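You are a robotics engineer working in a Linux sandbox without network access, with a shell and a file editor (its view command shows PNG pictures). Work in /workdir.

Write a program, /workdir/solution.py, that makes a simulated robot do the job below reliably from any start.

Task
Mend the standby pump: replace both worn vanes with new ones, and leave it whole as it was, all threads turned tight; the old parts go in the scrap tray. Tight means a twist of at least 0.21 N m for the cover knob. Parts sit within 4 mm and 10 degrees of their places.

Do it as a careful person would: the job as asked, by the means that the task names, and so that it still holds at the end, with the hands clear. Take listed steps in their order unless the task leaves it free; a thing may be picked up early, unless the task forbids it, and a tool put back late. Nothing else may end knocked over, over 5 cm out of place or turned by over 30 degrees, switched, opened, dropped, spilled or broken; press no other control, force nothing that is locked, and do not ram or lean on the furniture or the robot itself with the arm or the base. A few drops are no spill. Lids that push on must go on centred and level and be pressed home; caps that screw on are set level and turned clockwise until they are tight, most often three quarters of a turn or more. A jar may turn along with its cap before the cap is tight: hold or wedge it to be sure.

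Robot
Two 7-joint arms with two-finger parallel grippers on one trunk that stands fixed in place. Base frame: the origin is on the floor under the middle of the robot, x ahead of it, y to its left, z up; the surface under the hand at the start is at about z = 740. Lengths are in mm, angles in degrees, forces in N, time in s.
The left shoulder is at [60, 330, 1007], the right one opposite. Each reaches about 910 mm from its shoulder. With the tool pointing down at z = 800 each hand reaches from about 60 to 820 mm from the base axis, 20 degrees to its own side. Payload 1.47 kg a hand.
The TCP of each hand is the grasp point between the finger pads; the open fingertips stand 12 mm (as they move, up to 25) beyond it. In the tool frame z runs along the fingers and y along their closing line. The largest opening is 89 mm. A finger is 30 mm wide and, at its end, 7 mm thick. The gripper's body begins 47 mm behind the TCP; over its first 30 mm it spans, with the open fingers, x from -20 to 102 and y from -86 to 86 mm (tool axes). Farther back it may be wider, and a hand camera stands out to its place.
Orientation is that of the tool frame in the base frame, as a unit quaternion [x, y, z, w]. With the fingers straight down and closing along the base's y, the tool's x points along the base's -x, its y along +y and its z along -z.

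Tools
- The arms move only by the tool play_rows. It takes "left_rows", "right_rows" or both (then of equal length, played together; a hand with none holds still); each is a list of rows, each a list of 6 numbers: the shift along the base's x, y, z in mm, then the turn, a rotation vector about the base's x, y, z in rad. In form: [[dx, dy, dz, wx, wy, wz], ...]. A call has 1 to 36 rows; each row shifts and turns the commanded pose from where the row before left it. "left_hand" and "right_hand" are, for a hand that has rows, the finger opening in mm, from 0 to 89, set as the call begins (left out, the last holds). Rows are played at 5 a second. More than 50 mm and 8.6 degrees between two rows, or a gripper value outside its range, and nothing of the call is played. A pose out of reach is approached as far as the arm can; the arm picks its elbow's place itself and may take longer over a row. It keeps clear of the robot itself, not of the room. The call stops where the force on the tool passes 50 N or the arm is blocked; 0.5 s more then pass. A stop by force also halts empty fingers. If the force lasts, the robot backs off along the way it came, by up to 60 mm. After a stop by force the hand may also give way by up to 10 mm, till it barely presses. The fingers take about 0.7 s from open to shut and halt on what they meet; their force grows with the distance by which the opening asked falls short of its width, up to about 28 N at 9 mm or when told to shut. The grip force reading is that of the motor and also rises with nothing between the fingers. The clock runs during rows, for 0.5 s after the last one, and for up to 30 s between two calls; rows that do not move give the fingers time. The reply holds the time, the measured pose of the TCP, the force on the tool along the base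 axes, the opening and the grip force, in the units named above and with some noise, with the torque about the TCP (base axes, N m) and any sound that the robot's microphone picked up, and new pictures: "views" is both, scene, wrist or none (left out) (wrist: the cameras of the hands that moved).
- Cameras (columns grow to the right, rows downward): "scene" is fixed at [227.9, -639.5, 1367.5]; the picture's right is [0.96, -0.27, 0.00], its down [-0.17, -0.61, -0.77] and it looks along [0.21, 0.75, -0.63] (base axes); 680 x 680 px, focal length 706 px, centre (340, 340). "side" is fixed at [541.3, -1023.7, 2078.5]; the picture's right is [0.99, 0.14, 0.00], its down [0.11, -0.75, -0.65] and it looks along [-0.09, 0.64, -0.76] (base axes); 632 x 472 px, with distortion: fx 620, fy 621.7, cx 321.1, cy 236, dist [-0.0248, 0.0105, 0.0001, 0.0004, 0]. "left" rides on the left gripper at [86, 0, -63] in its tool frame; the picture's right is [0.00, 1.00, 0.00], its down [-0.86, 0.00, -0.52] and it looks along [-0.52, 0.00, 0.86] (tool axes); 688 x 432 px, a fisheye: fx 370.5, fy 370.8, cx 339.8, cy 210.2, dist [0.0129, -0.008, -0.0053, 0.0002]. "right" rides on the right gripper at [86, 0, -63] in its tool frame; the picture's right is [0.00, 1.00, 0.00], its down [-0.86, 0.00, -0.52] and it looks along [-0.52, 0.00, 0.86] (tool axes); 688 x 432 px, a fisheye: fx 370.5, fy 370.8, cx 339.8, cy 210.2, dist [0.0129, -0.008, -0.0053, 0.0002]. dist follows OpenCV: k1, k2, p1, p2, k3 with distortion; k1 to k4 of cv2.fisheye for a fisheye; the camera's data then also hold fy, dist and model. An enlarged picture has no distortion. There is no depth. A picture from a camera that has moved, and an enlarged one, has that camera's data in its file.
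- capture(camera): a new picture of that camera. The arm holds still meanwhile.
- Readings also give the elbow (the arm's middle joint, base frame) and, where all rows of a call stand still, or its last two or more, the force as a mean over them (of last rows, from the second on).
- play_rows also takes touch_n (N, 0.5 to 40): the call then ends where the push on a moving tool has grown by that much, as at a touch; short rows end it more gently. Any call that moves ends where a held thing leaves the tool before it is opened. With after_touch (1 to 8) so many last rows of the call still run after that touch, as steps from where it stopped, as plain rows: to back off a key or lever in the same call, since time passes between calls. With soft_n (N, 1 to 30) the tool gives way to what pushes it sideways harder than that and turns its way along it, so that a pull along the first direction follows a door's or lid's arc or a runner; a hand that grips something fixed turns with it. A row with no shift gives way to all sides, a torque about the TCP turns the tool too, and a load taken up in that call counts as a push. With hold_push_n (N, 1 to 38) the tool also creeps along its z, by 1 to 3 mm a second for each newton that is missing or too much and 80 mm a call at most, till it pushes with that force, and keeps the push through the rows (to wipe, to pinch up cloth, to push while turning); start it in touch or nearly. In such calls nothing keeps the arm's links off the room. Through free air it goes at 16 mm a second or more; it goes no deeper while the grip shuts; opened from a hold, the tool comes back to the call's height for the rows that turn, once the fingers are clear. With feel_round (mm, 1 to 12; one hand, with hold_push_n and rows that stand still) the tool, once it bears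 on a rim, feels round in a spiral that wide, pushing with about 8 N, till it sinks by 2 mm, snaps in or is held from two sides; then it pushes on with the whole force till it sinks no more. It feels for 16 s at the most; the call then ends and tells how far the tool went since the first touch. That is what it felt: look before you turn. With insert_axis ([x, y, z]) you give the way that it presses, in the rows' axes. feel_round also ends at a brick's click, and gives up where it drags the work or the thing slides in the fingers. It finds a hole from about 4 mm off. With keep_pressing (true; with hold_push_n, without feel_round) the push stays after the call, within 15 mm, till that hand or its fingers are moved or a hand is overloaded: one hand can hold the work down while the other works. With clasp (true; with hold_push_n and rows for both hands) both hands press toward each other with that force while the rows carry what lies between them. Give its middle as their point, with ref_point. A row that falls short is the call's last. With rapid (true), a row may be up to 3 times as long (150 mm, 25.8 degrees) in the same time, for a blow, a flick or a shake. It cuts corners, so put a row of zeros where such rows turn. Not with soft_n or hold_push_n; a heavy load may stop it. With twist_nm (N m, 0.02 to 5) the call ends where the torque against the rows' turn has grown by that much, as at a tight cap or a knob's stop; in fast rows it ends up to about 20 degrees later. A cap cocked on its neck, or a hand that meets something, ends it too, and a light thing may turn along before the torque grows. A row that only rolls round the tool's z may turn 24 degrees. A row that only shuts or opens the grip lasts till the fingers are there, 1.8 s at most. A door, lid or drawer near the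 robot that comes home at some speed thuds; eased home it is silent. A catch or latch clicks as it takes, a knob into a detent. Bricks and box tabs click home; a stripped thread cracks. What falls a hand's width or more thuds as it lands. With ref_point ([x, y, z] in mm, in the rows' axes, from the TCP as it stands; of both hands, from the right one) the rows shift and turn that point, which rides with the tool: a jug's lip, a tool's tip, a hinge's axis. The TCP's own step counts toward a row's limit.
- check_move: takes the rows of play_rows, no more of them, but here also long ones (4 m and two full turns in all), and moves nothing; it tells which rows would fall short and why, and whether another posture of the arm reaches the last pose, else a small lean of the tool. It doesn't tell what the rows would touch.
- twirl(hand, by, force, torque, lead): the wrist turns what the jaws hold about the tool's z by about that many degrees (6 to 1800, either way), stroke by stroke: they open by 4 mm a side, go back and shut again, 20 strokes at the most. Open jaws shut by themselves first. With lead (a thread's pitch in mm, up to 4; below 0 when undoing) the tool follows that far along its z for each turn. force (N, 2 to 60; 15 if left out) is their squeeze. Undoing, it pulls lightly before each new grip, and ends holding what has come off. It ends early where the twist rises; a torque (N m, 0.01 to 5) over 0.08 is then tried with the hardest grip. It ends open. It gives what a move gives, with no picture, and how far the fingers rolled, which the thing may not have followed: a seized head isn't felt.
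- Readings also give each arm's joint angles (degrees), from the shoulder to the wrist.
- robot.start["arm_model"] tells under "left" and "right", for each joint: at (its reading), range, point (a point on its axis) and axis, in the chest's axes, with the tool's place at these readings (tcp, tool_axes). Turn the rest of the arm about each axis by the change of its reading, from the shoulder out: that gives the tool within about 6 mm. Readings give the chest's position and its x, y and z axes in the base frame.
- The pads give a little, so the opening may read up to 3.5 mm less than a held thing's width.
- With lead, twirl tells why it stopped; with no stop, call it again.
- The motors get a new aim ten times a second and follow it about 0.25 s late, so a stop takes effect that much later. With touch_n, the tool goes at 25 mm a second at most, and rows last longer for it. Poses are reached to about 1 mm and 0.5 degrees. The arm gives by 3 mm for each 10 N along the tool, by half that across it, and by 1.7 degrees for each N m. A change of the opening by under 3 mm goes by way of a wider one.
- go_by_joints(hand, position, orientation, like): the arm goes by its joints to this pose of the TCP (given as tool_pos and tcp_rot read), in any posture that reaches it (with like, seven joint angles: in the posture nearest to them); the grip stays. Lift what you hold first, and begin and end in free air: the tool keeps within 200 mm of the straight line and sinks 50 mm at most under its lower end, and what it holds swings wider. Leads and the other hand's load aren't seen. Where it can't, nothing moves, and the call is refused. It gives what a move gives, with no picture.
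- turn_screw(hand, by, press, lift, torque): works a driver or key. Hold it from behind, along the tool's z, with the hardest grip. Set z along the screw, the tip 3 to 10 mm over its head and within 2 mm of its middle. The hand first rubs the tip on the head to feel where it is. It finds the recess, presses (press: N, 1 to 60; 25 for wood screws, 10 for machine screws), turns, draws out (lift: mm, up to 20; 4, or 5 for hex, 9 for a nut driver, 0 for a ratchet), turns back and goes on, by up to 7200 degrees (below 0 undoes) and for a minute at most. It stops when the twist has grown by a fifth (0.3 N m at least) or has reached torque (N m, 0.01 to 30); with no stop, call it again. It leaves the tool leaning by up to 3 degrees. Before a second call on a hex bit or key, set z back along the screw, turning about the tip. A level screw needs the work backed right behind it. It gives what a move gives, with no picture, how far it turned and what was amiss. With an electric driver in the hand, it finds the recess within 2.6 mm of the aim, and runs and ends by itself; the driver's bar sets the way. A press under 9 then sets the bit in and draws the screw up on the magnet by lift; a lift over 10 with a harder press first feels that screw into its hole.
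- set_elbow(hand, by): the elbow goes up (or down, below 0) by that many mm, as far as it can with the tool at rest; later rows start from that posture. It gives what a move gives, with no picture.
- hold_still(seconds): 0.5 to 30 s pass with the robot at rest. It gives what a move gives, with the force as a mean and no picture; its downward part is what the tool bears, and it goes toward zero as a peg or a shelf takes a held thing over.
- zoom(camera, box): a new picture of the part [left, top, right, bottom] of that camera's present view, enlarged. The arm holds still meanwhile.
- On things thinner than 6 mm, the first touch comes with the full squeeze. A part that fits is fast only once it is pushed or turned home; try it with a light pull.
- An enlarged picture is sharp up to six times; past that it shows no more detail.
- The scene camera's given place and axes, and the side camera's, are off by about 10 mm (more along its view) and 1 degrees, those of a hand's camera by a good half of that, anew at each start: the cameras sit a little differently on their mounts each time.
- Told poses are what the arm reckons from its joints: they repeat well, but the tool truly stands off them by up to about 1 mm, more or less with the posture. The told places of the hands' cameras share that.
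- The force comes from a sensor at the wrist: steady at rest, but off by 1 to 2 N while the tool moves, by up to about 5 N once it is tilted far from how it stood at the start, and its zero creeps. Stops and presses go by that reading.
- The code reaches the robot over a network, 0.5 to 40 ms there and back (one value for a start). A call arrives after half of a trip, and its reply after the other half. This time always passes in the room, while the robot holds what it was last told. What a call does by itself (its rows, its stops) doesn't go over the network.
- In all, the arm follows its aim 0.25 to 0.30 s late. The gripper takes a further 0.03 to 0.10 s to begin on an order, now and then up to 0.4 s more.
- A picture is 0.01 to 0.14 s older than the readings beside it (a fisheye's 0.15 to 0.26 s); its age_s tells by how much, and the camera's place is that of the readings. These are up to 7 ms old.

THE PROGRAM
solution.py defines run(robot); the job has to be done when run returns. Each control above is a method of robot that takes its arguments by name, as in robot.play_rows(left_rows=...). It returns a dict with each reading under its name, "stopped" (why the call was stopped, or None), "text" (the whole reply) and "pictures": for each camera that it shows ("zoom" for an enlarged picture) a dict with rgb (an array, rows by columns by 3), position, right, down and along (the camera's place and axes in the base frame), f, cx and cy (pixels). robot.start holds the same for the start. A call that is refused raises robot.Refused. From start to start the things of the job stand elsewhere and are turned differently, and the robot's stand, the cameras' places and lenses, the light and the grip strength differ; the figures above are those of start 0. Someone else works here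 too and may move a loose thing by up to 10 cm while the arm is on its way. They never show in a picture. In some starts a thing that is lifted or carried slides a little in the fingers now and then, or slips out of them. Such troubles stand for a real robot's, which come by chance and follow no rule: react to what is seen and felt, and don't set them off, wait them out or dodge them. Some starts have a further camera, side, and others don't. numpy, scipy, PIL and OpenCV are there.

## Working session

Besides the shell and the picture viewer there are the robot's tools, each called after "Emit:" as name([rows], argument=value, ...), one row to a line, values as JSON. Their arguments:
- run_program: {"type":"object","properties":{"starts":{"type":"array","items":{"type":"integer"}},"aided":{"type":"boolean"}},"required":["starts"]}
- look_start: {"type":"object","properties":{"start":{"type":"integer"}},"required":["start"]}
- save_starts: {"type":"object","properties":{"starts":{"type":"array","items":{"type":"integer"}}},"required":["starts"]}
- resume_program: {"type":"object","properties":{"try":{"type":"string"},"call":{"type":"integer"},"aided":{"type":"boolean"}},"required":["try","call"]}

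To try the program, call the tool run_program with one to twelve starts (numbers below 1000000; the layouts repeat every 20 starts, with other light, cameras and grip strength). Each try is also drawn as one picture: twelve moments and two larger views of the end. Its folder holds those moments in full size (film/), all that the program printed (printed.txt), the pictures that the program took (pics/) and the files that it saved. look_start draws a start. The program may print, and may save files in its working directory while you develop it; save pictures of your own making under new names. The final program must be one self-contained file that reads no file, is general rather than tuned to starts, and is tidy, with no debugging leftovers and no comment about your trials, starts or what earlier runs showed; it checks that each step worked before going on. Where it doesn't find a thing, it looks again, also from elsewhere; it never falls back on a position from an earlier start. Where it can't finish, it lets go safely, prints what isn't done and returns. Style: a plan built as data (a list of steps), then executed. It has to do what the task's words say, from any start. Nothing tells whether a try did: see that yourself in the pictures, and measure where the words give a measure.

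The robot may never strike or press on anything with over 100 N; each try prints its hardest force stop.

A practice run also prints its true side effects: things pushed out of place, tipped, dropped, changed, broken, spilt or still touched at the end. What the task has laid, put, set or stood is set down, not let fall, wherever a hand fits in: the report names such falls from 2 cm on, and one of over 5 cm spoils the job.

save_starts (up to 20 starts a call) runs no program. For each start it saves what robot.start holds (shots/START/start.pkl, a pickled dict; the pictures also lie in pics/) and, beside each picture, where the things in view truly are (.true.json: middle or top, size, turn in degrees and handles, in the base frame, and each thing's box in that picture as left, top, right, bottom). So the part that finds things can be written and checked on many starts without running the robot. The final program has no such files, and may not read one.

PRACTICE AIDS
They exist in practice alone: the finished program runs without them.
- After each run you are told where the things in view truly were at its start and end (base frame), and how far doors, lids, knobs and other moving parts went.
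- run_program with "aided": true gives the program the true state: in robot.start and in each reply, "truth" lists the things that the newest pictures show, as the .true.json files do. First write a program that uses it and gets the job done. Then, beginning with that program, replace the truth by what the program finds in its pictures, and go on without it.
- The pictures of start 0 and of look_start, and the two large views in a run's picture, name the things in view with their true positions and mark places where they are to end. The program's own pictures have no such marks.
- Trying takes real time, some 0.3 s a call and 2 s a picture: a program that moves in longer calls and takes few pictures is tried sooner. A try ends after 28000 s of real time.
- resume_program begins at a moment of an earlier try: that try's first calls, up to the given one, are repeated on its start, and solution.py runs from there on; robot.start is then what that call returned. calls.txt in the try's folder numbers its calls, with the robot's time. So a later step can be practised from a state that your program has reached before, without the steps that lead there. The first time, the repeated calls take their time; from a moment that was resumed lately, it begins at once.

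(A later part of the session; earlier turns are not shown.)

```bash
cd /workdir && ls && wc -l src/* && cat mk.py dv.py
```

```text
aided.py
aided_lib.py
cams.py
dev_lib.py
dv.py
mk.py
mk.sh
pics
runs
shots
solution.py
src
start0
summ.py
t_cal.py
t_col.py
t_dims.py
t_model.py
t_srch.py
util.py
v
x
    9 src/00_head.py
  171 src/10_geometry.py
   47 src/20_model.py
   51 src/25_kinds.py
  283 src/30_vision.py
  173 src/40_arm.py
  734 total
import sys,glob
src='\n\n'.join(open(f).read() for f in sorted(glob.glob('/workdir/src/*.py')))
for t in sys.argv[1:]: src+='\n\n'+open(t).read()
open('/workdir/solution.py','w').write(src)
import glob,pickle,sys
from PIL import Image
def use(*pats):
    g={}
    for p in pats:
        for f in sorted(glob.glob(f'/workdir/src/{p}*.py')): exec(compile(open(f).read(),f,'exec'),g)
    return g
def tile(ims,n,path='v/o.png',scale=1):
    import numpy as np,cv2
    h=max(i.shape[0] for i in ims); w=max(i.shape[1] for i in ims)
    M=np.zeros((h*((len(ims)+n-1)//n),w*n,3),np.uint8)
    for k,i in enumerate(ims): M[k//n*h:k//n*h+i.shape[0],k%n*w:k%n*w+i.shape[1]]=np.clip(i,0,255)
    if scale!=1: M=cv2.resize(M,None,fx=scale,fy=scale,interpolation=cv2.INTER_AREA)
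    Image.fromarray(M).save(path)
```

```bash
cd /workdir && cat src/00_head.py src/10_geometry.py src/20_model.py src/25_kinds.py
```

```text
import functools
import itertools
from collections import namedtuple

import cv2
import numpy as np
from numpy.linalg import inv, norm
from scipy import ndimage
from scipy.spatial.transform import Rotation
# ---------------------------------------------------------------- geometry (mm and degrees throughout)

UP = np.array([0.0, 0.0, 1.0])


def unit(v):
    return v / np.maximum(norm(v, axis=-1, keepdims=True), 1e-9)


def heading(degrees):
    return np.array([np.cos(np.radians(degrees)), np.sin(np.radians(degrees)), 0.0])


def bearing(v):
    return np.degrees(np.arctan2(v[1], v[0]))


def angle_between(a, b):
    return np.degrees(np.arccos(np.clip(unit(a) @ unit(b), -1, 1)))


def frame(place=(0, 0, 0), turn=(0, 0, 0)):
    """A pose as a 4 x 4 matrix, from a place and a rotation vector."""
    pose = np.eye(4)
    pose[:3, :3] = Rotation.from_rotvec(np.array(turn, float), degrees=True).as_matrix()
    pose[:3, 3] = place
    return pose


def spin(degrees):
    return frame(turn=(0, 0, degrees))


def place_of(pose):
    return pose[:3, 3].copy()


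def turn_of(pose):
    return Rotation.from_matrix(pose[:3, :3]).as_rotvec(degrees=True)


def carry(pose, points):
    return np.asarray(points, float) @ pose[:3, :3].T + pose[:3, 3]


def raised(pose, by):
    return frame(by * UP) @ pose


def swing_onto(a, b):
    """The shortest turn that takes the direction a to the direction b."""
    axis = np.cross(a, b)
    if norm(axis) < 1e-6:
        axis = np.cross(a, (0.6, 0.48, 0.64))
    return frame(turn=unit(axis) * angle_between(a, b))


class Solid:
    """A convex body between two rings of corners, with its faces and points along its edges."""

    def __init__(self, low, high):
        self.low, self.high = low, high
        self.corners = np.vstack([low, high])
        sides = unit(np.cross(np.roll(low, -1, 0) - low, high - low))
        top = unit(np.cross(low[1] - low[0], low[2] - low[1]))
        self.normals = np.vstack([sides, -top, top])
        self.offsets = np.sum(self.normals * np.vstack([low, low[0], high[0]]), 1)
        caps = np.broadcast_to(top, sides.shape)
        start, end = np.vstack([low, high, low]), np.vstack([np.roll(low, -1, 0), np.roll(high, -1, 0), high])
        counts = np.ceil(norm(end - start, axis=1) / 2.0).astype(int)
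        edge = np.repeat(np.arange(len(counts)), counts)
        along = np.concatenate([(np.arange(n) + 0.5) / n for n in counts])[:, None]
        self.points = start[edge] + along * (end - start)[edge]
        self.tangents = unit(end - start)[edge]
        self.faces = np.stack([np.vstack([sides] * 3), np.vstack([-caps, caps, np.roll(sides, 1, 0)])], 1)[edge]

    def moved(self, pose):
        return Solid(carry(pose, self.low), carry(pose, self.high))

    def span(self, origins, rays, shrink=0.0):
        """Where rays enter and leave the body, in multiples of their length."""
        room = self.offsets - shrink - origins @ self.normals.T
        rate = rays @ self.normals.T
        rate = np.where(np.abs(rate) < 1e-9, 1e-9, rate)
        steps = room / rate
        return np.where(rate < 0, steps, -np.inf).max(-1), np.where(rate > 0, steps, np.inf).min(-1)

    def depth(self, points):
        """How far inside the body points lie."""
        return (self.offsets - points @ self.normals.T).min(-1)

    def surface(self, spacing):
        """The points of a grid that lie just under the body's faces, and its corners."""
        ticks = [np.linspace(a, b, int((b - a) / spacing) + 2) for a, b in zip(self.corners.min(0), self.corners.max(0))]
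        grid = np.stack(np.meshgrid(*ticks), -1).reshape(-1, 3)
        depth = self.depth(grid)
        return np.vstack([grid[(depth > -0.01) & (depth < 0.8 * spacing)], self.corners])


def prism(ring, zs, taper=1.0):
    ring = np.array([[p[0], p[1], 0.0] for p in ring])
    return Solid(ring + zs[0] * UP, ring * taper + zs[1] * UP)


def box(xs, ys, zs):
    (x0, x1), (y0, y1) = sorted(xs), sorted(ys)
    return prism([(x0, y0), (x1, y0), (x1, y1), (x0, y1)], zs)


def arc(radius, start, end, count):
    return [radius * heading(a) for a in np.linspace(start, end, count)]


def drum(radius, zs, taper=1.0, sides=24):
    return prism(arc(radius, 0, 360, sides + 1)[:-1], zs, taper)


def rod(radius, xs, y, z, sides=12):
    return drum(radius, xs, sides=sides).moved(frame((0, y, z), (0, 90, 0)))


def skin(solids, spacing):
    return np.vstack([solid.surface(spacing) for solid in solids])


def first_hit(bodies, origins, rays):
    """How many of their lengths rays go before they meet one of the bodies, each a pair (solids, pose)."""
    nearest = np.full(np.broadcast_shapes(origins.shape, rays.shape)[:-1], np.inf)
    for solids, pose in bodies:
        local = (origins - place_of(pose)) @ pose[:3, :3], rays @ pose[:3, :3]
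        for solid in solids:
            enter, leave = solid.span(*local, 0.2)
            nearest = np.where((enter < leave) & (leave > 0), np.minimum(nearest, enter), nearest)
    return nearest


class Terrain:
    """The heights of the bench and of the bodies on it, on a grid of 1 mm round a centre."""

    HALF = 480

    def __init__(self, centre, bodies):
        self.corner, self.level = np.round(centre[:2]) - self.HALF, centre[2]
        self.heights = np.full((2 * self.HALF,) * 2, centre[2], np.float32)
        self.layers = {0: self.heights}
        for solids, pose in bodies:
            for solid in solids:
                rows, columns = self.cells(carry(pose, solid.corners))
                window = np.s_[rows.min():rows.max() + 1, columns.min():columns.max() + 1]
                feet = self.places(window, 0)
                enter, leave = solid.span((feet - place_of(pose)) @ pose[:3, :3], pose[2, :3])
                self.heights[window] = np.maximum(self.heights[window], np.where(enter < leave, leave, 0))

    def cells(self, points):
        index = np.clip(np.round(points[..., :2] - self.corner).astype(int), 0, 2 * self.HALF - 1)
        return index[..., 0], index[..., 1]

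    def places(self, window, z):
        rows, columns = np.mgrid[window]
        return np.stack([rows + self.corner[0], columns + self.corner[1], np.full(rows.shape, z)], -1)

    def under(self, points, margin=0):
        """The greatest height within the margin of each point; with a margin below 0, the least."""
        if margin not in self.layers:
            square = np.ones((2 * abs(margin) + 1,) * 2, np.uint8)
            self.layers[margin] = (cv2.dilate if margin > 0 else cv2.erode)(self.heights, square)
        return self.layers[margin][self.cells(points)]

    def gap(self, points, margin=0):
        """How far a body's points could sink before they touch."""
        return np.min(points[..., 2] - self.under(points, margin), -1)
# ---------------------------------------------------------------- shapes

KNOB = [drum(12, (0, 4)), drum(8.3, (2, 33)), drum(15.8, (30.7, 42)), drum(15.8, (42, 44), 0.875)]
COVER = [drum(53, (0, 33), sides=48), drum(53, (33, 35), 0.965, 48), drum(14, (30, 62)),
         box((-13, 13), (-96, 96), (0, 12))]
VANE = [box((-14.5, 14.5), (-2.5, 2.5), (0, 44))]
ROTOR = [prism([(3.5, 3.5), *arc(26, 7.7, 82.3, 7)], (0, 44)).moved(spin(a)) for a in range(0, 360, 90)]
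HOLDER = [box((-26, 26), (-60, 60), (0, 16))]
TRAY = [box((-65, 65), (-55, 55), (0, 25))]
TRAY_SHELL = [box((-65, 65), (-55, 55), (0, 4)),
              *(box((60 * s, 65 * s), (-55, 55), (0, 25)) for s in (1, -1)),
              *(box((-65, 65), (50 * s, 55 * s), (0, 25)) for s in (1, -1))]

# The pump's frame lies on the bench under the middle of its bore, with x toward the motor.
STUD_SPAN, STUD_TOP, RIM, EAR_TOP, BORE_FLOOR, BORE_RADIUS = 164, 89, 50, 62, 33, 43
STUD_PLACES = [(0, STUD_SPAN / 2, 0), (0, -STUD_SPAN / 2, 0)]
ROTOR_PLACE = (0, -5, BORE_FLOOR)
PLATE = [box((-72, 202), (-107, 107), (0, 8))]
STUDS = [drum(4, (RIM, STUD_TOP), sides=12).moved(frame(place)) for place in STUD_PLACES]
PUMP = [*PLATE, *STUDS, drum(53, (8, BORE_FLOOR)),
        *(prism([*arc(53, a, a + 30, 4), *arc(BORE_RADIUS + 1, a + 30, a, 2)], (BORE_FLOOR, RIM)) for a in range(0, 360, 30)),
        *(box((-13, 13), (48 * s, 96 * s), (8, RIM)) for s in (1, -1)),
        box((48, 80), (-30, 30), (8, 44)), rod(42, (72, 200), 0, 50, 16), rod(7, (-68, -45), 24, 26), rod(7, (-68, -45), -24, 26)]
KEEP_OUT = [box((225, 470), (-470, 470), (0, 260))]

HOLDER_SLOTS = [(0, -30, 0), (0, 30, 0)]
THREAD_PITCH = 1.25


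def fingertip(opening):
    """How far the fingertips stand beyond the TCP."""
    return np.interp(opening, (0, 15, 30, 40, 60, 89), (24.4, 25.1, 24.9, 24.0, 21.1, 12.1))


@functools.lru_cache(None)
def fingers(opening):
    half, tip = opening / 2, fingertip(opening)
    pieces = [(15, 0, 7, -42, 0), (9, 0, 14, -50, -9), (12, -3, 22, -62, -42), (9, -half, min(54, 92 - half), -100, -58)]
    return [box((-x, x), (s * (half + inner), s * (half + outer)), (tip + back, tip + front))
            for s in (1, -1) for x, inner, outer, back, front in pieces]


@functools.lru_cache(None)
def hand_points(opening):
    body = [box((-28, 28), (-56, 56), (-85, -48)), box((-60, 42), (-56, 56), (-200, -85)),
            box((60, 115), (-20, 20), (-110, -58)), box((-70, 70), (-70, 70), (-290, -200))]
    return np.vstack([skin(fingers(opening), 4), skin(body[:3], 8), skin(body[3:], 20)])
# ---------------------------------------------------------------- kinds of things

# Ranges of log(red / green), log(blue / green) and log(green), each less that of the bench top.
Colour = namedtuple("Colour", "low high fade")
BENCH = Colour((-0.05, -0.07, -0.8), (0.05, 0.07, 0.7), (0.04, 0.05, 0.2))
RED = Colour((0.9, -0.35, -3), (3, 0.2, 1), (0.45, 0.12, 1))
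VIOLET = Colour((0.13, -0.06, -0.7), (0.2, 0.03, 0.8), (0.05, 0.04, 0.3))
BLACK = Colour((0.05, -0.35, -4), (0.35, 0.05, -1.2), (0.15, 0.15, 0.5))
BROWN = Colour((0.58, -0.9, -1.6), (0.9, -0.42, 0.4), (0.14, 0.12, 0.4))
WOOD = Colour((0.34, -0.6, -0.9), (0.48, -0.44, 0.5), (0.12, 0.15, 0.4))
YELLOW = Colour((0.2, -4, -0.9), (0.5, -0.8, 1.2), (0.15, 0.22, 0.4))

DOWN = frame(turn=(0, 180, 0))
Grip = namedtuple("Grip", "pose width cost")


class Kind:
    """A shape and its colour. Its stances are the directions that point up when it rests, each with
    the cost of leaving it so; its grips are the tool's poses in its frame for working with it."""

    def __init__(self, solids, colour, stances=((UP, 0),), grips=(), handle=None, closings=(), shell=None):
        self.solids, self.shell, self.colour, self.stances = solids, shell or solids, colour, stances
        self.grips, self.handle, self.closings, self.tumbles = grips, handle, closings, bool(grips)
        self.skin = skin(solids, 4)
        self.middle = (self.skin.min(0) + self.skin.max(0)) / 2
        self.size = 2 * norm(self.skin - self.middle, axis=1).max()

    def resting(self, up, place, yaw):
        """Its pose with the given direction up, its middle over the place and its lowest point level with it."""
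        pose = spin(yaw) @ swing_onto(up, UP) @ frame(-self.middle)
        return frame(place - carry(pose, self.skin)[:, 2].min() * UP) @ pose


def top_grips(place, width, spins, costs=(0,)):
    return [Grip(spin(a) @ frame(place) @ spin(180 * k) @ DOWN, width, cost) for a in spins for k, cost in enumerate(costs)]


def vane_kind(colour):
    over = frame((0, 0, 44), (180, 0, 0))
    grips = top_grips((12, 0, 49), 5, (0, 180), (0, 300))
    grips += [grip._replace(pose=over @ grip.pose) for grip in grips]
    stances = [(s * np.eye(3)[axis], cost) for axis, cost in ((2, 0), (1, 400), (0, 600)) for s in (1, -1)]
    return Kind(VANE, colour, stances, grips, VANE[0], list(np.eye(3)))


ROUND = [heading(a) for a in range(0, 360, 15)]
KNOB_KIND = Kind(KNOB, RED, [(UP, 0), *((unit(d - 0.125 * UP), 400) for d in ROUND), (-UP, 2000)],
                 top_grips((0, 0, 52), 31.6, range(0, 360, 15)), KNOB[2], [*ROUND[:12]])
COVER_KIND = Kind(COVER, VIOLET, grips=top_grips((0, 0, 66), 28, (0, 180)), handle=drum(14, (38, 62)), closings=ROUND[:12])
NEW_VANE, WORN_VANE = vane_kind(BLACK), vane_kind(BROWN)
HOLDER_KIND, TRAY_KIND = Kind(HOLDER, WOOD), Kind(TRAY, YELLOW, shell=TRAY_SHELL)
```

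```bash
cd /workdir && cat src/30_vision.py
```

```text
# ---------------------------------------------------------------- pictures

SURE, LIKELY = 0.7, 0.42


class View:
    """A picture with its camera.

    mount corrects the camera's told pose, bench is the bench top's colour in this camera,
    and own lists the bodies that ride with the camera."""

    def __init__(self, picture, mount=np.eye(4), bench=None, own=()):
        self.picture, self.mount, self.bench, self.own, self.maps = picture, mount, bench, list(own), {}
        self.rgb = cv2.GaussianBlur(picture["rgb"].astype(np.float32), (0, 0), 0.8)
        self.told = frame(picture["position"])
        axes = np.array([picture["right"], picture["down"], picture["along"]]).T
        self.told[:3, :3] = Rotation.from_matrix(axes).as_matrix()
        self.focal = np.array([picture["f"], picture.get("fy", picture["f"])])
        self.centre = np.array([picture["cx"], picture["cy"]]) - 0.5
        self.size = np.array(self.rgb.shape[1::-1])

    @property
    def pose(self):
        return self.told @ self.mount

    @property
    def eye(self):
        return place_of(self.pose)

    def spread(self, angle):
        """The distance from the picture's centre, in focal lengths, of rays at this angle to the axis."""
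        k = self.picture.get("dist", [0.0] * 4)
        if self.picture.get("model") == "fisheye":
            angle = np.minimum(angle, 1.5)
            return angle * np.polyval([*k[3::-1], 1], angle ** 2)
        slope = np.tan(np.minimum(angle, 1.3))
        return slope * np.polyval([k[1], k[0], 1], np.minimum(slope ** 2, 1))

    def project(self, points):
        local = carry(inv(self.pose), points)
        off = np.hypot(local[..., 0], local[..., 1]) + 1e-9
        scale = self.spread(np.arctan2(off, local[..., 2])) / off
        return local[..., :2] * scale[..., None] * self.focal + self.centre

    def rays(self, pixels):
        flat = (np.asarray(pixels, float) - self.centre) / self.focal
        angles = np.linspace(0, 1.3, 600)
        angle = np.interp(norm(flat, axis=-1, keepdims=True), self.spread(angles), angles)
        return np.concatenate([unit(flat) * np.sin(angle), np.cos(angle)], -1) @ self.pose[:3, :3].T

    def on_level(self, pixels, z):
        rays = self.rays(pixels)
        return self.eye + rays * (z - self.eye[2]) / np.minimum(rays[..., 2:], -1e-3)

    def pixels_per_mm(self, point):
        return self.focal[0] / norm(point - self.eye)

    def shows(self, pixels, margin=3):
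        return np.all((pixels >= margin) & (pixels < self.size - 1 - margin), -1)

    def sees(self, points, bodies=()):
        """Which points lie in the picture and are covered neither by the bodies nor by the hand."""
        return self.shows(self.project(points)) & (first_hit([*bodies, *self.own], points, self.eye - points) > 1)

    def likeness(self, colour):
        """How like the colour each pixel is, from 0 to 1."""
        if colour not in self.maps:
            red, green, blue = np.log((self.rgb + 2) / (self.bench + 2)).transpose(2, 0, 1)
            tones = np.stack([red - green, blue - green, green], -1)
            beyond = np.maximum(np.maximum(colour.low - tones, tones - colour.high), 0) / colour.fade
            self.maps[colour] = np.exp(-np.sum(beyond ** 2, -1)).astype(np.float32)
        return self.maps[colour]


def sample(image, pixels):
    """The image's values at pixels given in an array of any shape."""
    flat = pixels.astype(np.float32).reshape(-1, 2)
    grid = np.resize(flat, (len(flat) // 512 + 1, 512, 2))
    values = cv2.remap(image, grid, None, cv2.INTER_LINEAR, borderMode=cv2.BORDER_REPLICATE)
    return values.reshape(-1, *image.shape[2:])[:len(flat)].reshape(pixels.shape[:-1] + image.shape[2:])


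def outline(view, solids, pose, blockers=(), creases=False):
    """The visible points on a body's edges, in its own frame, with their pixels and outward normals."""
    points, tangents, faces = (np.vstack([getattr(s, k) for s in solids]) for k in ("points", "tangents", "faces"))
    facing = np.einsum("nij,nj->ni", faces, carry(inv(pose), view.eye) - points) > 0
    keep = facing[:, 0] != facing[:, 1]
    if creases:
        keep |= facing.all(1) & (np.sum(faces[:, 0] * faces[:, 1], 1) < 0.5)
    keep[keep] = view.sees(carry(pose, points[keep]), [(solids, pose), *blockers])
    points, tangents, faces = points[keep], tangents[keep], faces[keep]
    pixels = view.project(carry(pose, points))
    along = unit(view.project(carry(pose, points + 0.1 * tangents)) - pixels)
    normals = np.stack([along[:, 1], -along[:, 0]], 1)
    outward = view.project(carry(pose, points + 0.1 * faces.sum(1))) - pixels
    return points, pixels, normals * np.where(np.sum(normals * outward, 1, keepdims=True) < 0, -1, 1)


def find_edges(view, pixels, normals, reach, colour=None):
    """How far along each normal the picture's edge lies, in pixels, and how much each finding counts.

    With a colour, edges count fully only where that colour ends."""
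    steps = np.arange(-np.ceil(reach) - 3, np.ceil(reach) + 3.01, 0.5)
    side = np.stack([-normals[:, 1], normals[:, 0]], 1)
    lines = [pixels[:, None] + steps[:, None] * normals[:, None] + k * side[:, None] for k in (-1.5, 0, 1.5)]
    rgb = sample(view.rgb, np.array(lines)).mean(0)
    slope = norm(rgb[:, 2:] - rgb[:, :-2], axis=-1) / (rgb[:, 1:-1].mean(2) + rgb.mean((1, 2))[:, None] + 30) * 2
    before, slope, after, steps = slope[:, 4:-6], slope[:, 5:-5], slope[:, 6:-4], steps[6:-6]
    belief = 1.0 * ((slope >= before) & (slope > after))
    if colour:
        like = sample(view.likeness(colour), np.array(lines)).mean(0)
        belief *= np.clip(0.15 + 3 * (like[:, :-12] - like[:, 12:]), 0.05, 1)
    best = np.arange(len(pixels)), np.argmax(belief * np.sqrt(slope) * np.exp(-0.7 * (steps / reach) ** 2), 1)
    bend = np.maximum(2 * slope[best] - before[best] - after[best], 1e-6)
    offsets = steps[best[1]] + np.clip(0.25 * (after[best] - before[best]) / bend, -0.25, 0.25)
    return offsets, belief[best] * np.clip((slope[best] - 0.015) / 0.05, 0, 1)


Piece = namedtuple("Piece", "solids pose colour creases", defaults=(None, False))
Fit = namedtuple("Fit", "pose support")


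def fit_edges(views, pieces, pose, spreads, reaches, blockers=(), mount_spreads=()):
    """Moves a body, and with mount_spreads the views' mount too, till its edges lie on the pictures'.

    The spreads tell how far the given pose may be off along and about its own axes. Edges are sought
    within each of the reaches in turn. The support is the share of the edge that the pictures bear out."""
    start_mount = views[0].mount
    scales = np.array([*spreads, *mount_spreads], float)
    change = np.zeros(len(scales))

    def posed(x):
        x = x * scales
        if mount_spreads:
            for view in views:
                view.mount = start_mount @ frame(x[6:9], x[9:])
        return pose @ frame(x[:3], x[3:6])

    def misses(x):
        body = posed(x)
        return np.concatenate([np.sum((view.project(carry(body, points)) - targets) * normals, 1)
                               for view, points, targets, normals, _ in found])

    support = 0.0
    for reach in reaches:
        body, found = posed(change), []
        for view, piece in itertools.product(views, pieces):
            others = [(p.solids, body @ p.pose) for p in pieces if p is not piece]
            points, pixels, normals = outline(view, piece.solids, body @ piece.pose, [*others, *blockers], piece.creases)
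            if len(points):
                scale = view.pixels_per_mm(place_of(body @ piece.pose))
                offsets, weights = find_edges(view, pixels, normals, max(reach * scale, 2), piece.colour)
                targets = pixels + offsets[:, None] * normals
                found.append((view, carry(piece.pose, points), targets, normals / scale, weights))
        if not found:
            return Fit(body, 0.0)
        trust = np.concatenate([f[-1] for f in found])
        miss = misses(change)
        slopes = np.array([misses(change + 1e-3 * e) - miss for e in np.eye(len(change))]).T / 1e-3
        step = np.zeros(len(change))
        for width in (0.6, 0.4, 0.3, 0.3, 0.3):
            weights = trust / (1 + ((miss + slopes @ step) / (width * reach)) ** 2) ** 2
            normal = slopes.T @ (slopes * weights[:, None]) + np.eye(len(change))
            step = -np.linalg.solve(normal, slopes.T @ (weights * miss) + change)
        change = change + step
        support = float(np.mean(trust * (np.abs(misses(change)) < 0.5 * reach)))
    return Fit(posed(change), support)


def knob_pairs(view, height):
    """Rough poses of the pump, from pairs of red patches that stand as far apart as its studs."""
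    red = view.rgb[..., 1:].max(-1) < 0.7 * view.rgb[..., 0] - 4
    count, _, stats, centres = cv2.connectedComponentsWithStats(red.astype(np.uint8))
    places = view.on_level(centres, height + STUD_TOP)
    areas = stats[:, cv2.CC_STAT_AREA] / np.array([view.pixels_per_mm(place) for place in places]) ** 2
    for a, b in itertools.combinations([places[i] for i in range(1, count) if 400 < areas[i] < 2000], 2):
        if abs(norm(a - b) - STUD_SPAN) < 20:
            yield frame((a + b) / 2 - STUD_TOP * UP, (0, 0, bearing(a - b) % 180 - 90))


class Window:
    """A coarse square of a view round a place: how like a colour each cell is, and how far off the known things are."""

    CELLS = 48

    def __init__(self, view, place, width, colour, bodies, level):
        self.eye, self.axes = view.eye, swing_onto(UP, unit(place - view.eye))[:3, :3]
        self.step = width / self.CELLS / norm(place - view.eye)
        ticks = (np.arange(self.CELLS) + 0.5 - self.CELLS / 2) * self.step
        rays = np.array([(a, b, 1) for a in ticks for b in ticks]) @ self.axes.T
        pixels = view.project(self.eye + rays)
        in_sight = view.shows(pixels) & np.isinf(first_hit(view.own, self.eye, rays))
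        bench = (level - self.eye[2]) / np.minimum(rays[:, 2], -1e-3)
        self.depth = in_sight * np.minimum(first_hit(bodies, self.eye, rays), bench)
        self.likeness = in_sight * sample(view.likeness(colour), pixels)

    def gain(self, points):
        """For each set of points, by how many cells of the colour it covers more than of other colours."""
        local = (points - self.eye) @ self.axes
        index = np.clip(local[..., :2] / local[..., 2:] / self.step + self.CELLS / 2, 0, self.CELLS - 1).astype(int)
        cells = index[..., 0] * self.CELLS + index[..., 1]
        covered = np.zeros((len(points), self.CELLS ** 2 + 1), np.float32)
        covered[np.arange(len(points))[:, None], np.where(local[..., 2] < self.depth[cells] + 1, cells, -1)] = 1
        return covered[:, :-1] @ (self.likeness - 0.4)


def patches(kind, views, bodies, terrain, centre, radius, count=5):
    """Places within the radius where the views show a patch of a kind's colour and of about its size."""
    ticks = np.arange(-radius, radius, 5.0)
    grid = np.stack(np.meshgrid(centre[0] + ticks, centre[1] + ticks, 0), -1)[:, :, 0]
    grid[..., 2] = terrain.under(grid, 2)
    points = np.stack([grid + rise * kind.middle[2] * UP for rise in (0.2, 0.8, 1.5)])
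    total, seen = 0, 0
    for view in views:
        scale = kind.size * view.pixels_per_mm(centre)
        like = cv2.resize(view.likeness(kind.colour), None, fx=0.25, fy=0.25, interpolation=cv2.INTER_AREA)
        patchy = cv2.GaussianBlur(like, (0, 0), 0.025 * scale) - cv2.GaussianBlur(like, (0, 0), 0.12 * scale)
        sight = view.sees(points[1] + 8 * UP, bodies) & view.shows(view.project(points))
        total, seen = total + sight * sample(patchy, view.project(points) / 4 - 0.4), seen + sight
    merit = total / (seen + 0.7)
    peaks = (merit == ndimage.maximum_filter(merit, (5, *[int(kind.size / 7)] * 2))) & (merit > 0.05)
    return points[peaks][np.argsort(-merit[peaks])][:count]


def best_cover(kind, views, bodies, terrain, place, random):
    """The pose near a place in which a kind's outline best covers its colour in the views."""
    windows = [Window(view, place, 2 * kind.size, kind.colour, bodies, terrain.level) for view in views]
    body = (skin(kind.solids, kind.size / 27) - kind.middle) * 0.95
    rests = Rotation.from_matrix([swing_onto(up, UP)[:3, :3] for up, _ in kind.stances])
    turns = Rotation.from_rotvec(random.uniform(0, 360, (700, 1)) * UP, degrees=True) * rests[random.integers(len(rests), size=700)]
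    places = np.tile(place, (700, 1))
    for step in range(11):
        noise = 0.74 ** step
        lean = kind.tumbles * (random.random((len(places), 1)) < 0.5) * (1 - UP)
        turns = Rotation.from_rotvec(random.normal(0, 35 * noise, places.shape) * (lean + UP), degrees=True) * turns
        places = places + random.normal(0, kind.size / 7 * noise, places.shape)
        points = places[:, None] + body @ turns.as_matrix().transpose(0, 2, 1)
        sink = terrain.gap(points, -1) - 0.5
        sink = np.where(random.random(len(sink)) < 0.5 * kind.tumbles, np.maximum(sink, 0), sink)
        places, points = places - sink[:, None] * UP, points - sink[:, None, None] * UP
        order = np.argsort(-sum(window.gain(points) for window in windows))
        best = frame(places[order[0]], turns[order[0]].as_rotvec(degrees=True))
        chosen = np.repeat(order[:30], 8)
        places, turns = places[chosen], turns[chosen]
    return best @ frame(-kind.middle)


def refit(kind, pose, views, bodies, spreads, reaches=(5, 3, 1.5, 1), axes=None):
    """Fits a part's edges; the spreads are along and about the given axes, else level ones through its middle."""
    axes = frame(carry(pose, kind.middle)) if axes is None else axes
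    piece = Piece(kind.solids, inv(axes) @ pose, kind.colour)
    fit = fit_edges(views, [piece], axes, spreads, reaches, bodies)
    return Fit(fit.pose @ piece.pose, fit.support)


def polish(kind, pose, views, bodies, terrain):
    """Fits a part's edges freely, and then as lying flat on what is under it if the pictures allow that."""
    tilt = 10 if kind.tumbles else 0.01
    fit = refit(kind, pose, views, bodies, (6, 6, 5, tilt, tilt, 10), (0.05 * kind.size + 3, 4, 2.5, 1.5, 1))
    up = fit.pose[2, :3]
    nearest = min((stance for stance, _ in kind.stances), key=lambda stance: angle_between(stance, up))
    if angle_between(nearest, up) < 12:
        middle = frame(carry(fit.pose, kind.middle))
        level = middle @ swing_onto(fit.pose[:3, :3] @ nearest, UP) @ inv(middle) @ fit.pose
        gap = terrain.gap(carry(level, kind.skin), -2)
        level = refit(kind, raised(level, -gap * (abs(gap) < 4)), views, bodies, (3, 3, 0.3, 0.01, 0.01, 5), (3, 1.5, 1))
        if level.support > fit.support - 0.05:
            return level
    return fit


def search(kind, views, bodies, terrain, centre, radius):
    """The best fit of a kind of part anywhere within the radius of a centre."""
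    random = np.random.default_rng(0)
    best = Fit(None, 0.0)
    for place in patches(kind, views, bodies, terrain, centre, radius):
        near = [view for view in views if view.shows(view.project(place))]
        for _ in range(2):
            fit = polish(kind, best_cover(kind, near, bodies, terrain, place, random), near, bodies, terrain)
            best = max(best, fit, key=lambda f: f.support)
        if best.support > SURE:
            break
    return best
```

```bash
cd /workdir && cat src/40_arm.py x/survey.py t_srch.py
```

```text
# ---------------------------------------------------------------- arms

class Trouble(Exception):
    """A step has not worked; it may be tried again."""


class Dropped(Trouble):
    """What the hand held has left it."""


STILL = [0.0] * 6
OPEN = 89


def tool(place, yaw, swing=(0, 0)):
    """The pose of a tool that points down, is swung about x and y and then turned by the yaw."""
    return frame(place, (0, 0, yaw)) @ frame(turn=(*swing, 0)) @ DOWN


def coordinates(pose, near):
    """A tool's place, yaw and swing as six numbers, with the yaw within half a turn of the given one."""
    _, _, z, w = Rotation.from_matrix((pose @ DOWN)[:3, :3]).as_quat()
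    yaw = near + (np.degrees(2 * np.arctan2(z, w)) - near + 180) % 360 - 180
    return np.array([*place_of(pose), yaw, *turn_of(spin(-yaw) @ pose @ DOWN)[:2]])


def pose_at(state):
    return tool(state[:3], state[3], state[4:])


def paced(states, shift, turn):
    """States along a polyline, none further from the one before than the shift and the turn."""
    steps = np.diff(states, axis=0)
    costs = np.maximum(norm(steps[:, :3], axis=1) / shift, (abs(steps[:, 3]) + norm(steps[:, 4:], axis=1)) / turn)
    clock = np.r_[0, np.cumsum(costs)]
    ticks = np.linspace(0, clock[-1], int(clock[-1]) + 2)
    return np.stack([np.interp(ticks, clock, column) for column in np.transpose(states)], 1)


def rows_through(states):
    poses = [pose_at(state) for state in states]
    return [np.r_[place_of(b) - place_of(a), np.radians(turn_of(b @ inv(a)))].tolist() for a, b in zip(poses, poses[1:])]


class Arm:
    """One arm with its hand and camera. While it holds a part, that part's pose rides with the tool."""

    def __init__(self, robot, side):
        self.robot, self.side, self.readings = robot, side, dict(robot.start)
        self.sign = 1 if side == "left" else -1
        self.mid_yaw = 150 * self.sign
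        self.mount, self.bench = np.eye(4), None
        self.load, self.hold, self.width = None, None, 0.0
        self.first_pose, self.first_view = self.pose, View(robot.start["pictures"][side])
        self.home = np.array([280, 470 * self.sign, self.place[2]])

    def read(self, name):
        return np.array(self.readings[f"{self.side}_{name}"], float)

    @property
    def place(self):
        return self.read("tool_pos")

    @property
    def pose(self):
        return frame(self.place, Rotation.from_quat(self.read("tcp_rot")).as_rotvec(degrees=True))

    @property
    def opening(self):
        return int(round(float(self.read("opening"))))

    @property
    def state(self):
        return coordinates(self.pose, self.mid_yaw + self.sign * self.read("joint angles")[6])

    def aim(self, pose):
        return coordinates(pose, self.mid_yaw)

    def call(self, control, **arguments):
        """Runs a control and returns why it stopped, if it did."""
        reply = getattr(self.robot, control)(**arguments)
        self.readings.update(reply)
        stopped = reply["stopped"] or ""
        if self.load:
            part = self.load
            part.pose = self.pose @ self.hold
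            if self.opening < 0.6 * self.width or "left the tool" in stopped:
                self.load, part.known = None, False
                raise Dropped(f"the {part.name} slipped out of the {self.side} hand")
        return stopped

    def play(self, rows, opening=None, **options):
        if opening is not None:
            options[f"{self.side}_hand"] = opening
        for first in range(0, len(rows), 36):
            stopped = self.call("play_rows", **{f"{self.side}_rows": rows[first:first + 36]}, **options)
            if stopped:
                return stopped
        return ""

    def set_opening(self, opening):
        self.play([STILL] * 4, opening)

    def follow(self, states, speed, **options):
        return self.play(rows_through(paced(states, speed / 5, 8)) + [STILL] * 2, **options)

    def move(self, pose, speed=60, **options):
        return self.follow([self.state, self.aim(pose)], speed, **options)

    def settle(self, pose, within=0.4):
        """Comes to a pose close by, as exactly as the arm can."""
        for _ in range(3):
            miss = inv(pose) @ self.pose
            if norm(place_of(miss)) < within and norm(turn_of(miss)) < 0.7 * within:
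                break
            self.move(pose, 30)

    def feel(self, pose, force, speed=15):
        """Moves toward a pose till the tool meets something; tells whether it did."""
        return bool(self.move(pose, speed, touch_n=force))

    def reaches(self, *poses):
        states = paced([self.state, *map(self.aim, poses)], 300, 60)
        try:
            return "short" not in self.robot.check_move(**{f"{self.side}_rows": rows_through(states)})["text"]
        except self.robot.Refused:
            return False

    def travel(self, goal, terrain, opening=None):
        """Goes to a pose over whatever stands between; a load is carried low and slowly."""
        points = hand_points(self.opening)
        if opening is not None:
            points = np.vstack([points, hand_points(opening)])
        margin, speed = (9, 80) if self.load else (30, 170)
        if self.load:
            points = np.vstack([points, carry(self.hold, self.load.kind.skin)])
        start, end = self.state, self.aim(goal)
        path = paced([start, np.r_[end[:2], start[2], end[3:]]], 5, 3)
        needed = np.array([s[2] + margin - terrain.gap(carry(pose_at(s), points), margin) for s in path])
        if not self.load:
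            needed = np.maximum(needed, np.linspace(start[2], end[2], len(path)))
        needed = np.r_[start[2], np.maximum(needed[:-1], needed[1:]), end[2]]
        levels = np.minimum(np.maximum.accumulate(needed), np.maximum.accumulate(needed[::-1])[::-1])
        states = np.repeat(path, 2, 0)
        states[:, 2] = np.repeat(levels, 2)[1:-1]
        stopped = self.follow(states, speed, opening=opening)
        if stopped:
            raise Trouble(f"the {self.side} arm was stopped on its way: {stopped}")

    def viewpoint(self, target, yaw, pitch, distance):
        """The tool's pose from which the camera sees the target a little above the picture's middle."""
        camera = tool((0, 0, 0), yaw, (0, pitch)) @ inv(self.first_pose) @ self.first_view.told
        return tool(target - carry(camera, distance * unit(np.array([0, -0.1, 1]))), yaw, (0, pitch))

    def look(self, points=None):
        """A picture from the hand's camera; given points, an enlarged one that shows them."""
        box_ = None if points is None else self.framing(points)
        if box_:
            reply = self.robot.zoom(camera=self.side, box=box_)
        else:
            reply = self.robot.capture(camera=self.side)
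        return View(next(iter(reply["pictures"].values())), self.mount, self.bench, [(fingers(self.opening), self.pose)])

    def framing(self, points):
        """The square of the camera's picture that holds the points, or None if they need all of it."""
        lens = self.first_view
        lens.mount = self.mount
        pixels = np.clip(lens.project(carry(self.first_pose @ inv(self.pose), points)), 0, lens.size)
        side = max(np.ptp(pixels, axis=0).max() + 70, 200)
        if side > lens.size.min():
            return None
        corner = np.clip((pixels.min(0) + pixels.max(0) - side) / 2, 0, lens.size - side)
        return [int(v) for v in (*corner, *(corner + side))]
import pickle,time
np.set_printoptions(precision=2, suppress=True, linewidth=200)
def run(robot):
    arms={s:Arm(robot,s) for s in('left','right')}
    pump=next(p for c in('right','left','scene') for p in knob_pairs(View(robot.start['pictures'][c]),740))
    out={'truth':robot.start['truth']}
    P=[t for t in robot.start['truth'] if t['name']=='pump cover'][0]['centre']
    knobs=[Piece(KNOB,frame(np.array(p)+EAR_TOP*UP),redness) for p in STUD_PLACES]; cover=[Piece(COVER,frame(RIM*UP))]
    T=Terrain(place_of(pump),[(PUMP+KEEP_OUT,pump)]+[(p.solids,pump@p.pose) for p in knobs+cover])
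    for a in arms.values(): a.travel(tool(a.home,a.state[3]),T)
    for side in('right','left'):
        a=arms[side]; views=[]
        for yaw,pitch,dist in((30,0,225),(80,35,235),(130,0,320),(180,0,205),(225,35,240),(270,-12,240)):
            a.travel(a.viewpoint(carry(pump,80*UP),a.sign*yaw,pitch,dist),T); views.append(a.look())
            print(a.state, 'short' in a.readings['text'] or 'reach' in a.readings['text'], T.gap(carry(a.pose,hand_points(89)),10))
        out[side]=[(v.picture,v.own[0][1]) for v in views]; t=time.time()
        f=fit_edges(views,knobs,pump,[10,10,10,.01,.01,3],(16,10,6,4,2.5),mount_spreads=[6,6,6,1,1,1])
        f=fit_edges(views,knobs+cover,f.pose,[10,10,10,.01,.01,3],(2.5,1.5,1),mount_spreads=[6,6,6,1,1,1])
        a.mount=views[0].mount; out[side+'_fit']=(f.pose,a.mount)
        print('FIT',side,place_of(f.pose)-[*P[:2],740],turn_of(f.pose)[2],place_of(a.mount),turn_of(a.mount),f.support,time.time()-t)
        for tag,tg,yaw in(('holder',(-10,220,20),180),('front',(-130,100,0),150)) if side=='left' else (('tray',(0,-230,0),-150),):
            a.travel(a.viewpoint(carry(pump,tg),yaw,15,300),T); v=a.look(); out[tag]=(v.picture,v.own[0][1])
        a.travel(tool(a.home,a.state[3]),T)
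    pickle.dump(out,open('survey.pkl','wb'))
from dv import *
g=use('00','10','2','30'); globals().update(g)
import time
np.set_printoptions(precision=2,suppress=True,linewidth=200)
def draw(v,solids,pose,blockers=(),z=2,crop=None,im=None,col=(0,255,0)):
    if im is None: im=cv2.resize((255*(v.picture['rgb']/255.)**.7).astype(np.uint8),None,fx=z,fy=z,interpolation=cv2.INTER_CUBIC)
    _,px,_=outline(v,solids,pose,blockers,True)
    for u in (px+.5)*z-.5: cv2.circle(im,(int(round(u[0]*16)),int(round(u[1]*16))),10,col,-1,cv2.LINE_AA,4)
    if crop:
        c=(v.project(carry(pose,solids[0].corners.mean(0)))*z).astype(int); lo=np.clip(c-crop,0,np.array(im.shape[1::-1])-2*crop).clip(0); im=im[lo[1]:lo[1]+2*crop,lo[0]:lo[0]+2*crop]
    return im
def bench_of(views,pump):
    ring=carry(pump,[r*d for r in(140,180,220) for d in ROUND])
    return np.median(np.vstack([sample(v.rgb,v.project(ring[v.sees(ring,[(PUMP,pump)])])) for v in views]),0)
def load(s):
    o=pickle.load(open(f'runs/014_start{s}/survey.pkl','rb')); V={}
    for side in('left','right'):
        m=o[side+'_fit'][1]; L=o[side]+([o['holder'],o['front']] if side=='left' else [o['tray']])
        V[side]=[View(p,m,None,[(fingers(89),t)]) for p,t in L]
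        b=bench_of(V[side],o[side+'_fit'][0])
        for v in V[side]: v.bench=b
    return o,V
if __name__=='__main__':
  for s in [2,3,4,5,6,7,11,12,14,19]:
    o,V=load(s); tr=[t for t in o['truth'] if t['name']=='scrap tray'][0]; P0=[t for t in o['truth'] if t['name']=='pump cover'][0]['centre']
    for side,kind in(('left',HOLDER_KIND),('right',TRAY_KIND)):
        views=V[side][:6]; P=o[side+'_fit'][0]
        for v in views: v.mount=np.eye(4)
        knobs=[Piece(KNOB,frame(np.array(p)+EAR_TOP*UP),RED) for p in STUD_PLACES]; cover=[Piece(COVER,frame(RIM*UP),VIOLET)]
        f=fit_edges(views,knobs,frame((8,-8,0))@P,[12,12,10,.01,.01,3],(20,12,7,4,2.5),mount_spreads=[7,7,15,1,1,1])
        f=fit_edges(views,knobs+cover,f.pose,[10,10,10,.01,.01,3],(2.5,1.5,1),mount_spreads=[6,6,6,1,1,1]); P=f.pose
        bodies=[(PUMP,P)]+[(p.solids,P@p.pose) for p in knobs+cover]; T=Terrain(place_of(P),bodies); t=time.time()
        r=search(kind,views,bodies,T,place_of(P),400)
        want=np.array(P0)+(-10,220,0) if side=='left' else tr.get('top',tr.get('centre'))
        print(s,side[0],place_of(P)-[*P0[:2],740],'%.2f %.2f'%(turn_of(P)[2],f.support),'|',r.pose is not None and (place_of(r.pose)-[*want[:2],740],round((turn_of(r.pose)[2]-(0 if side=='left' else tr['yaw'])+90)%180-90,1)),'%.2f %.1fs'%(r.support,time.time()-t))
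```

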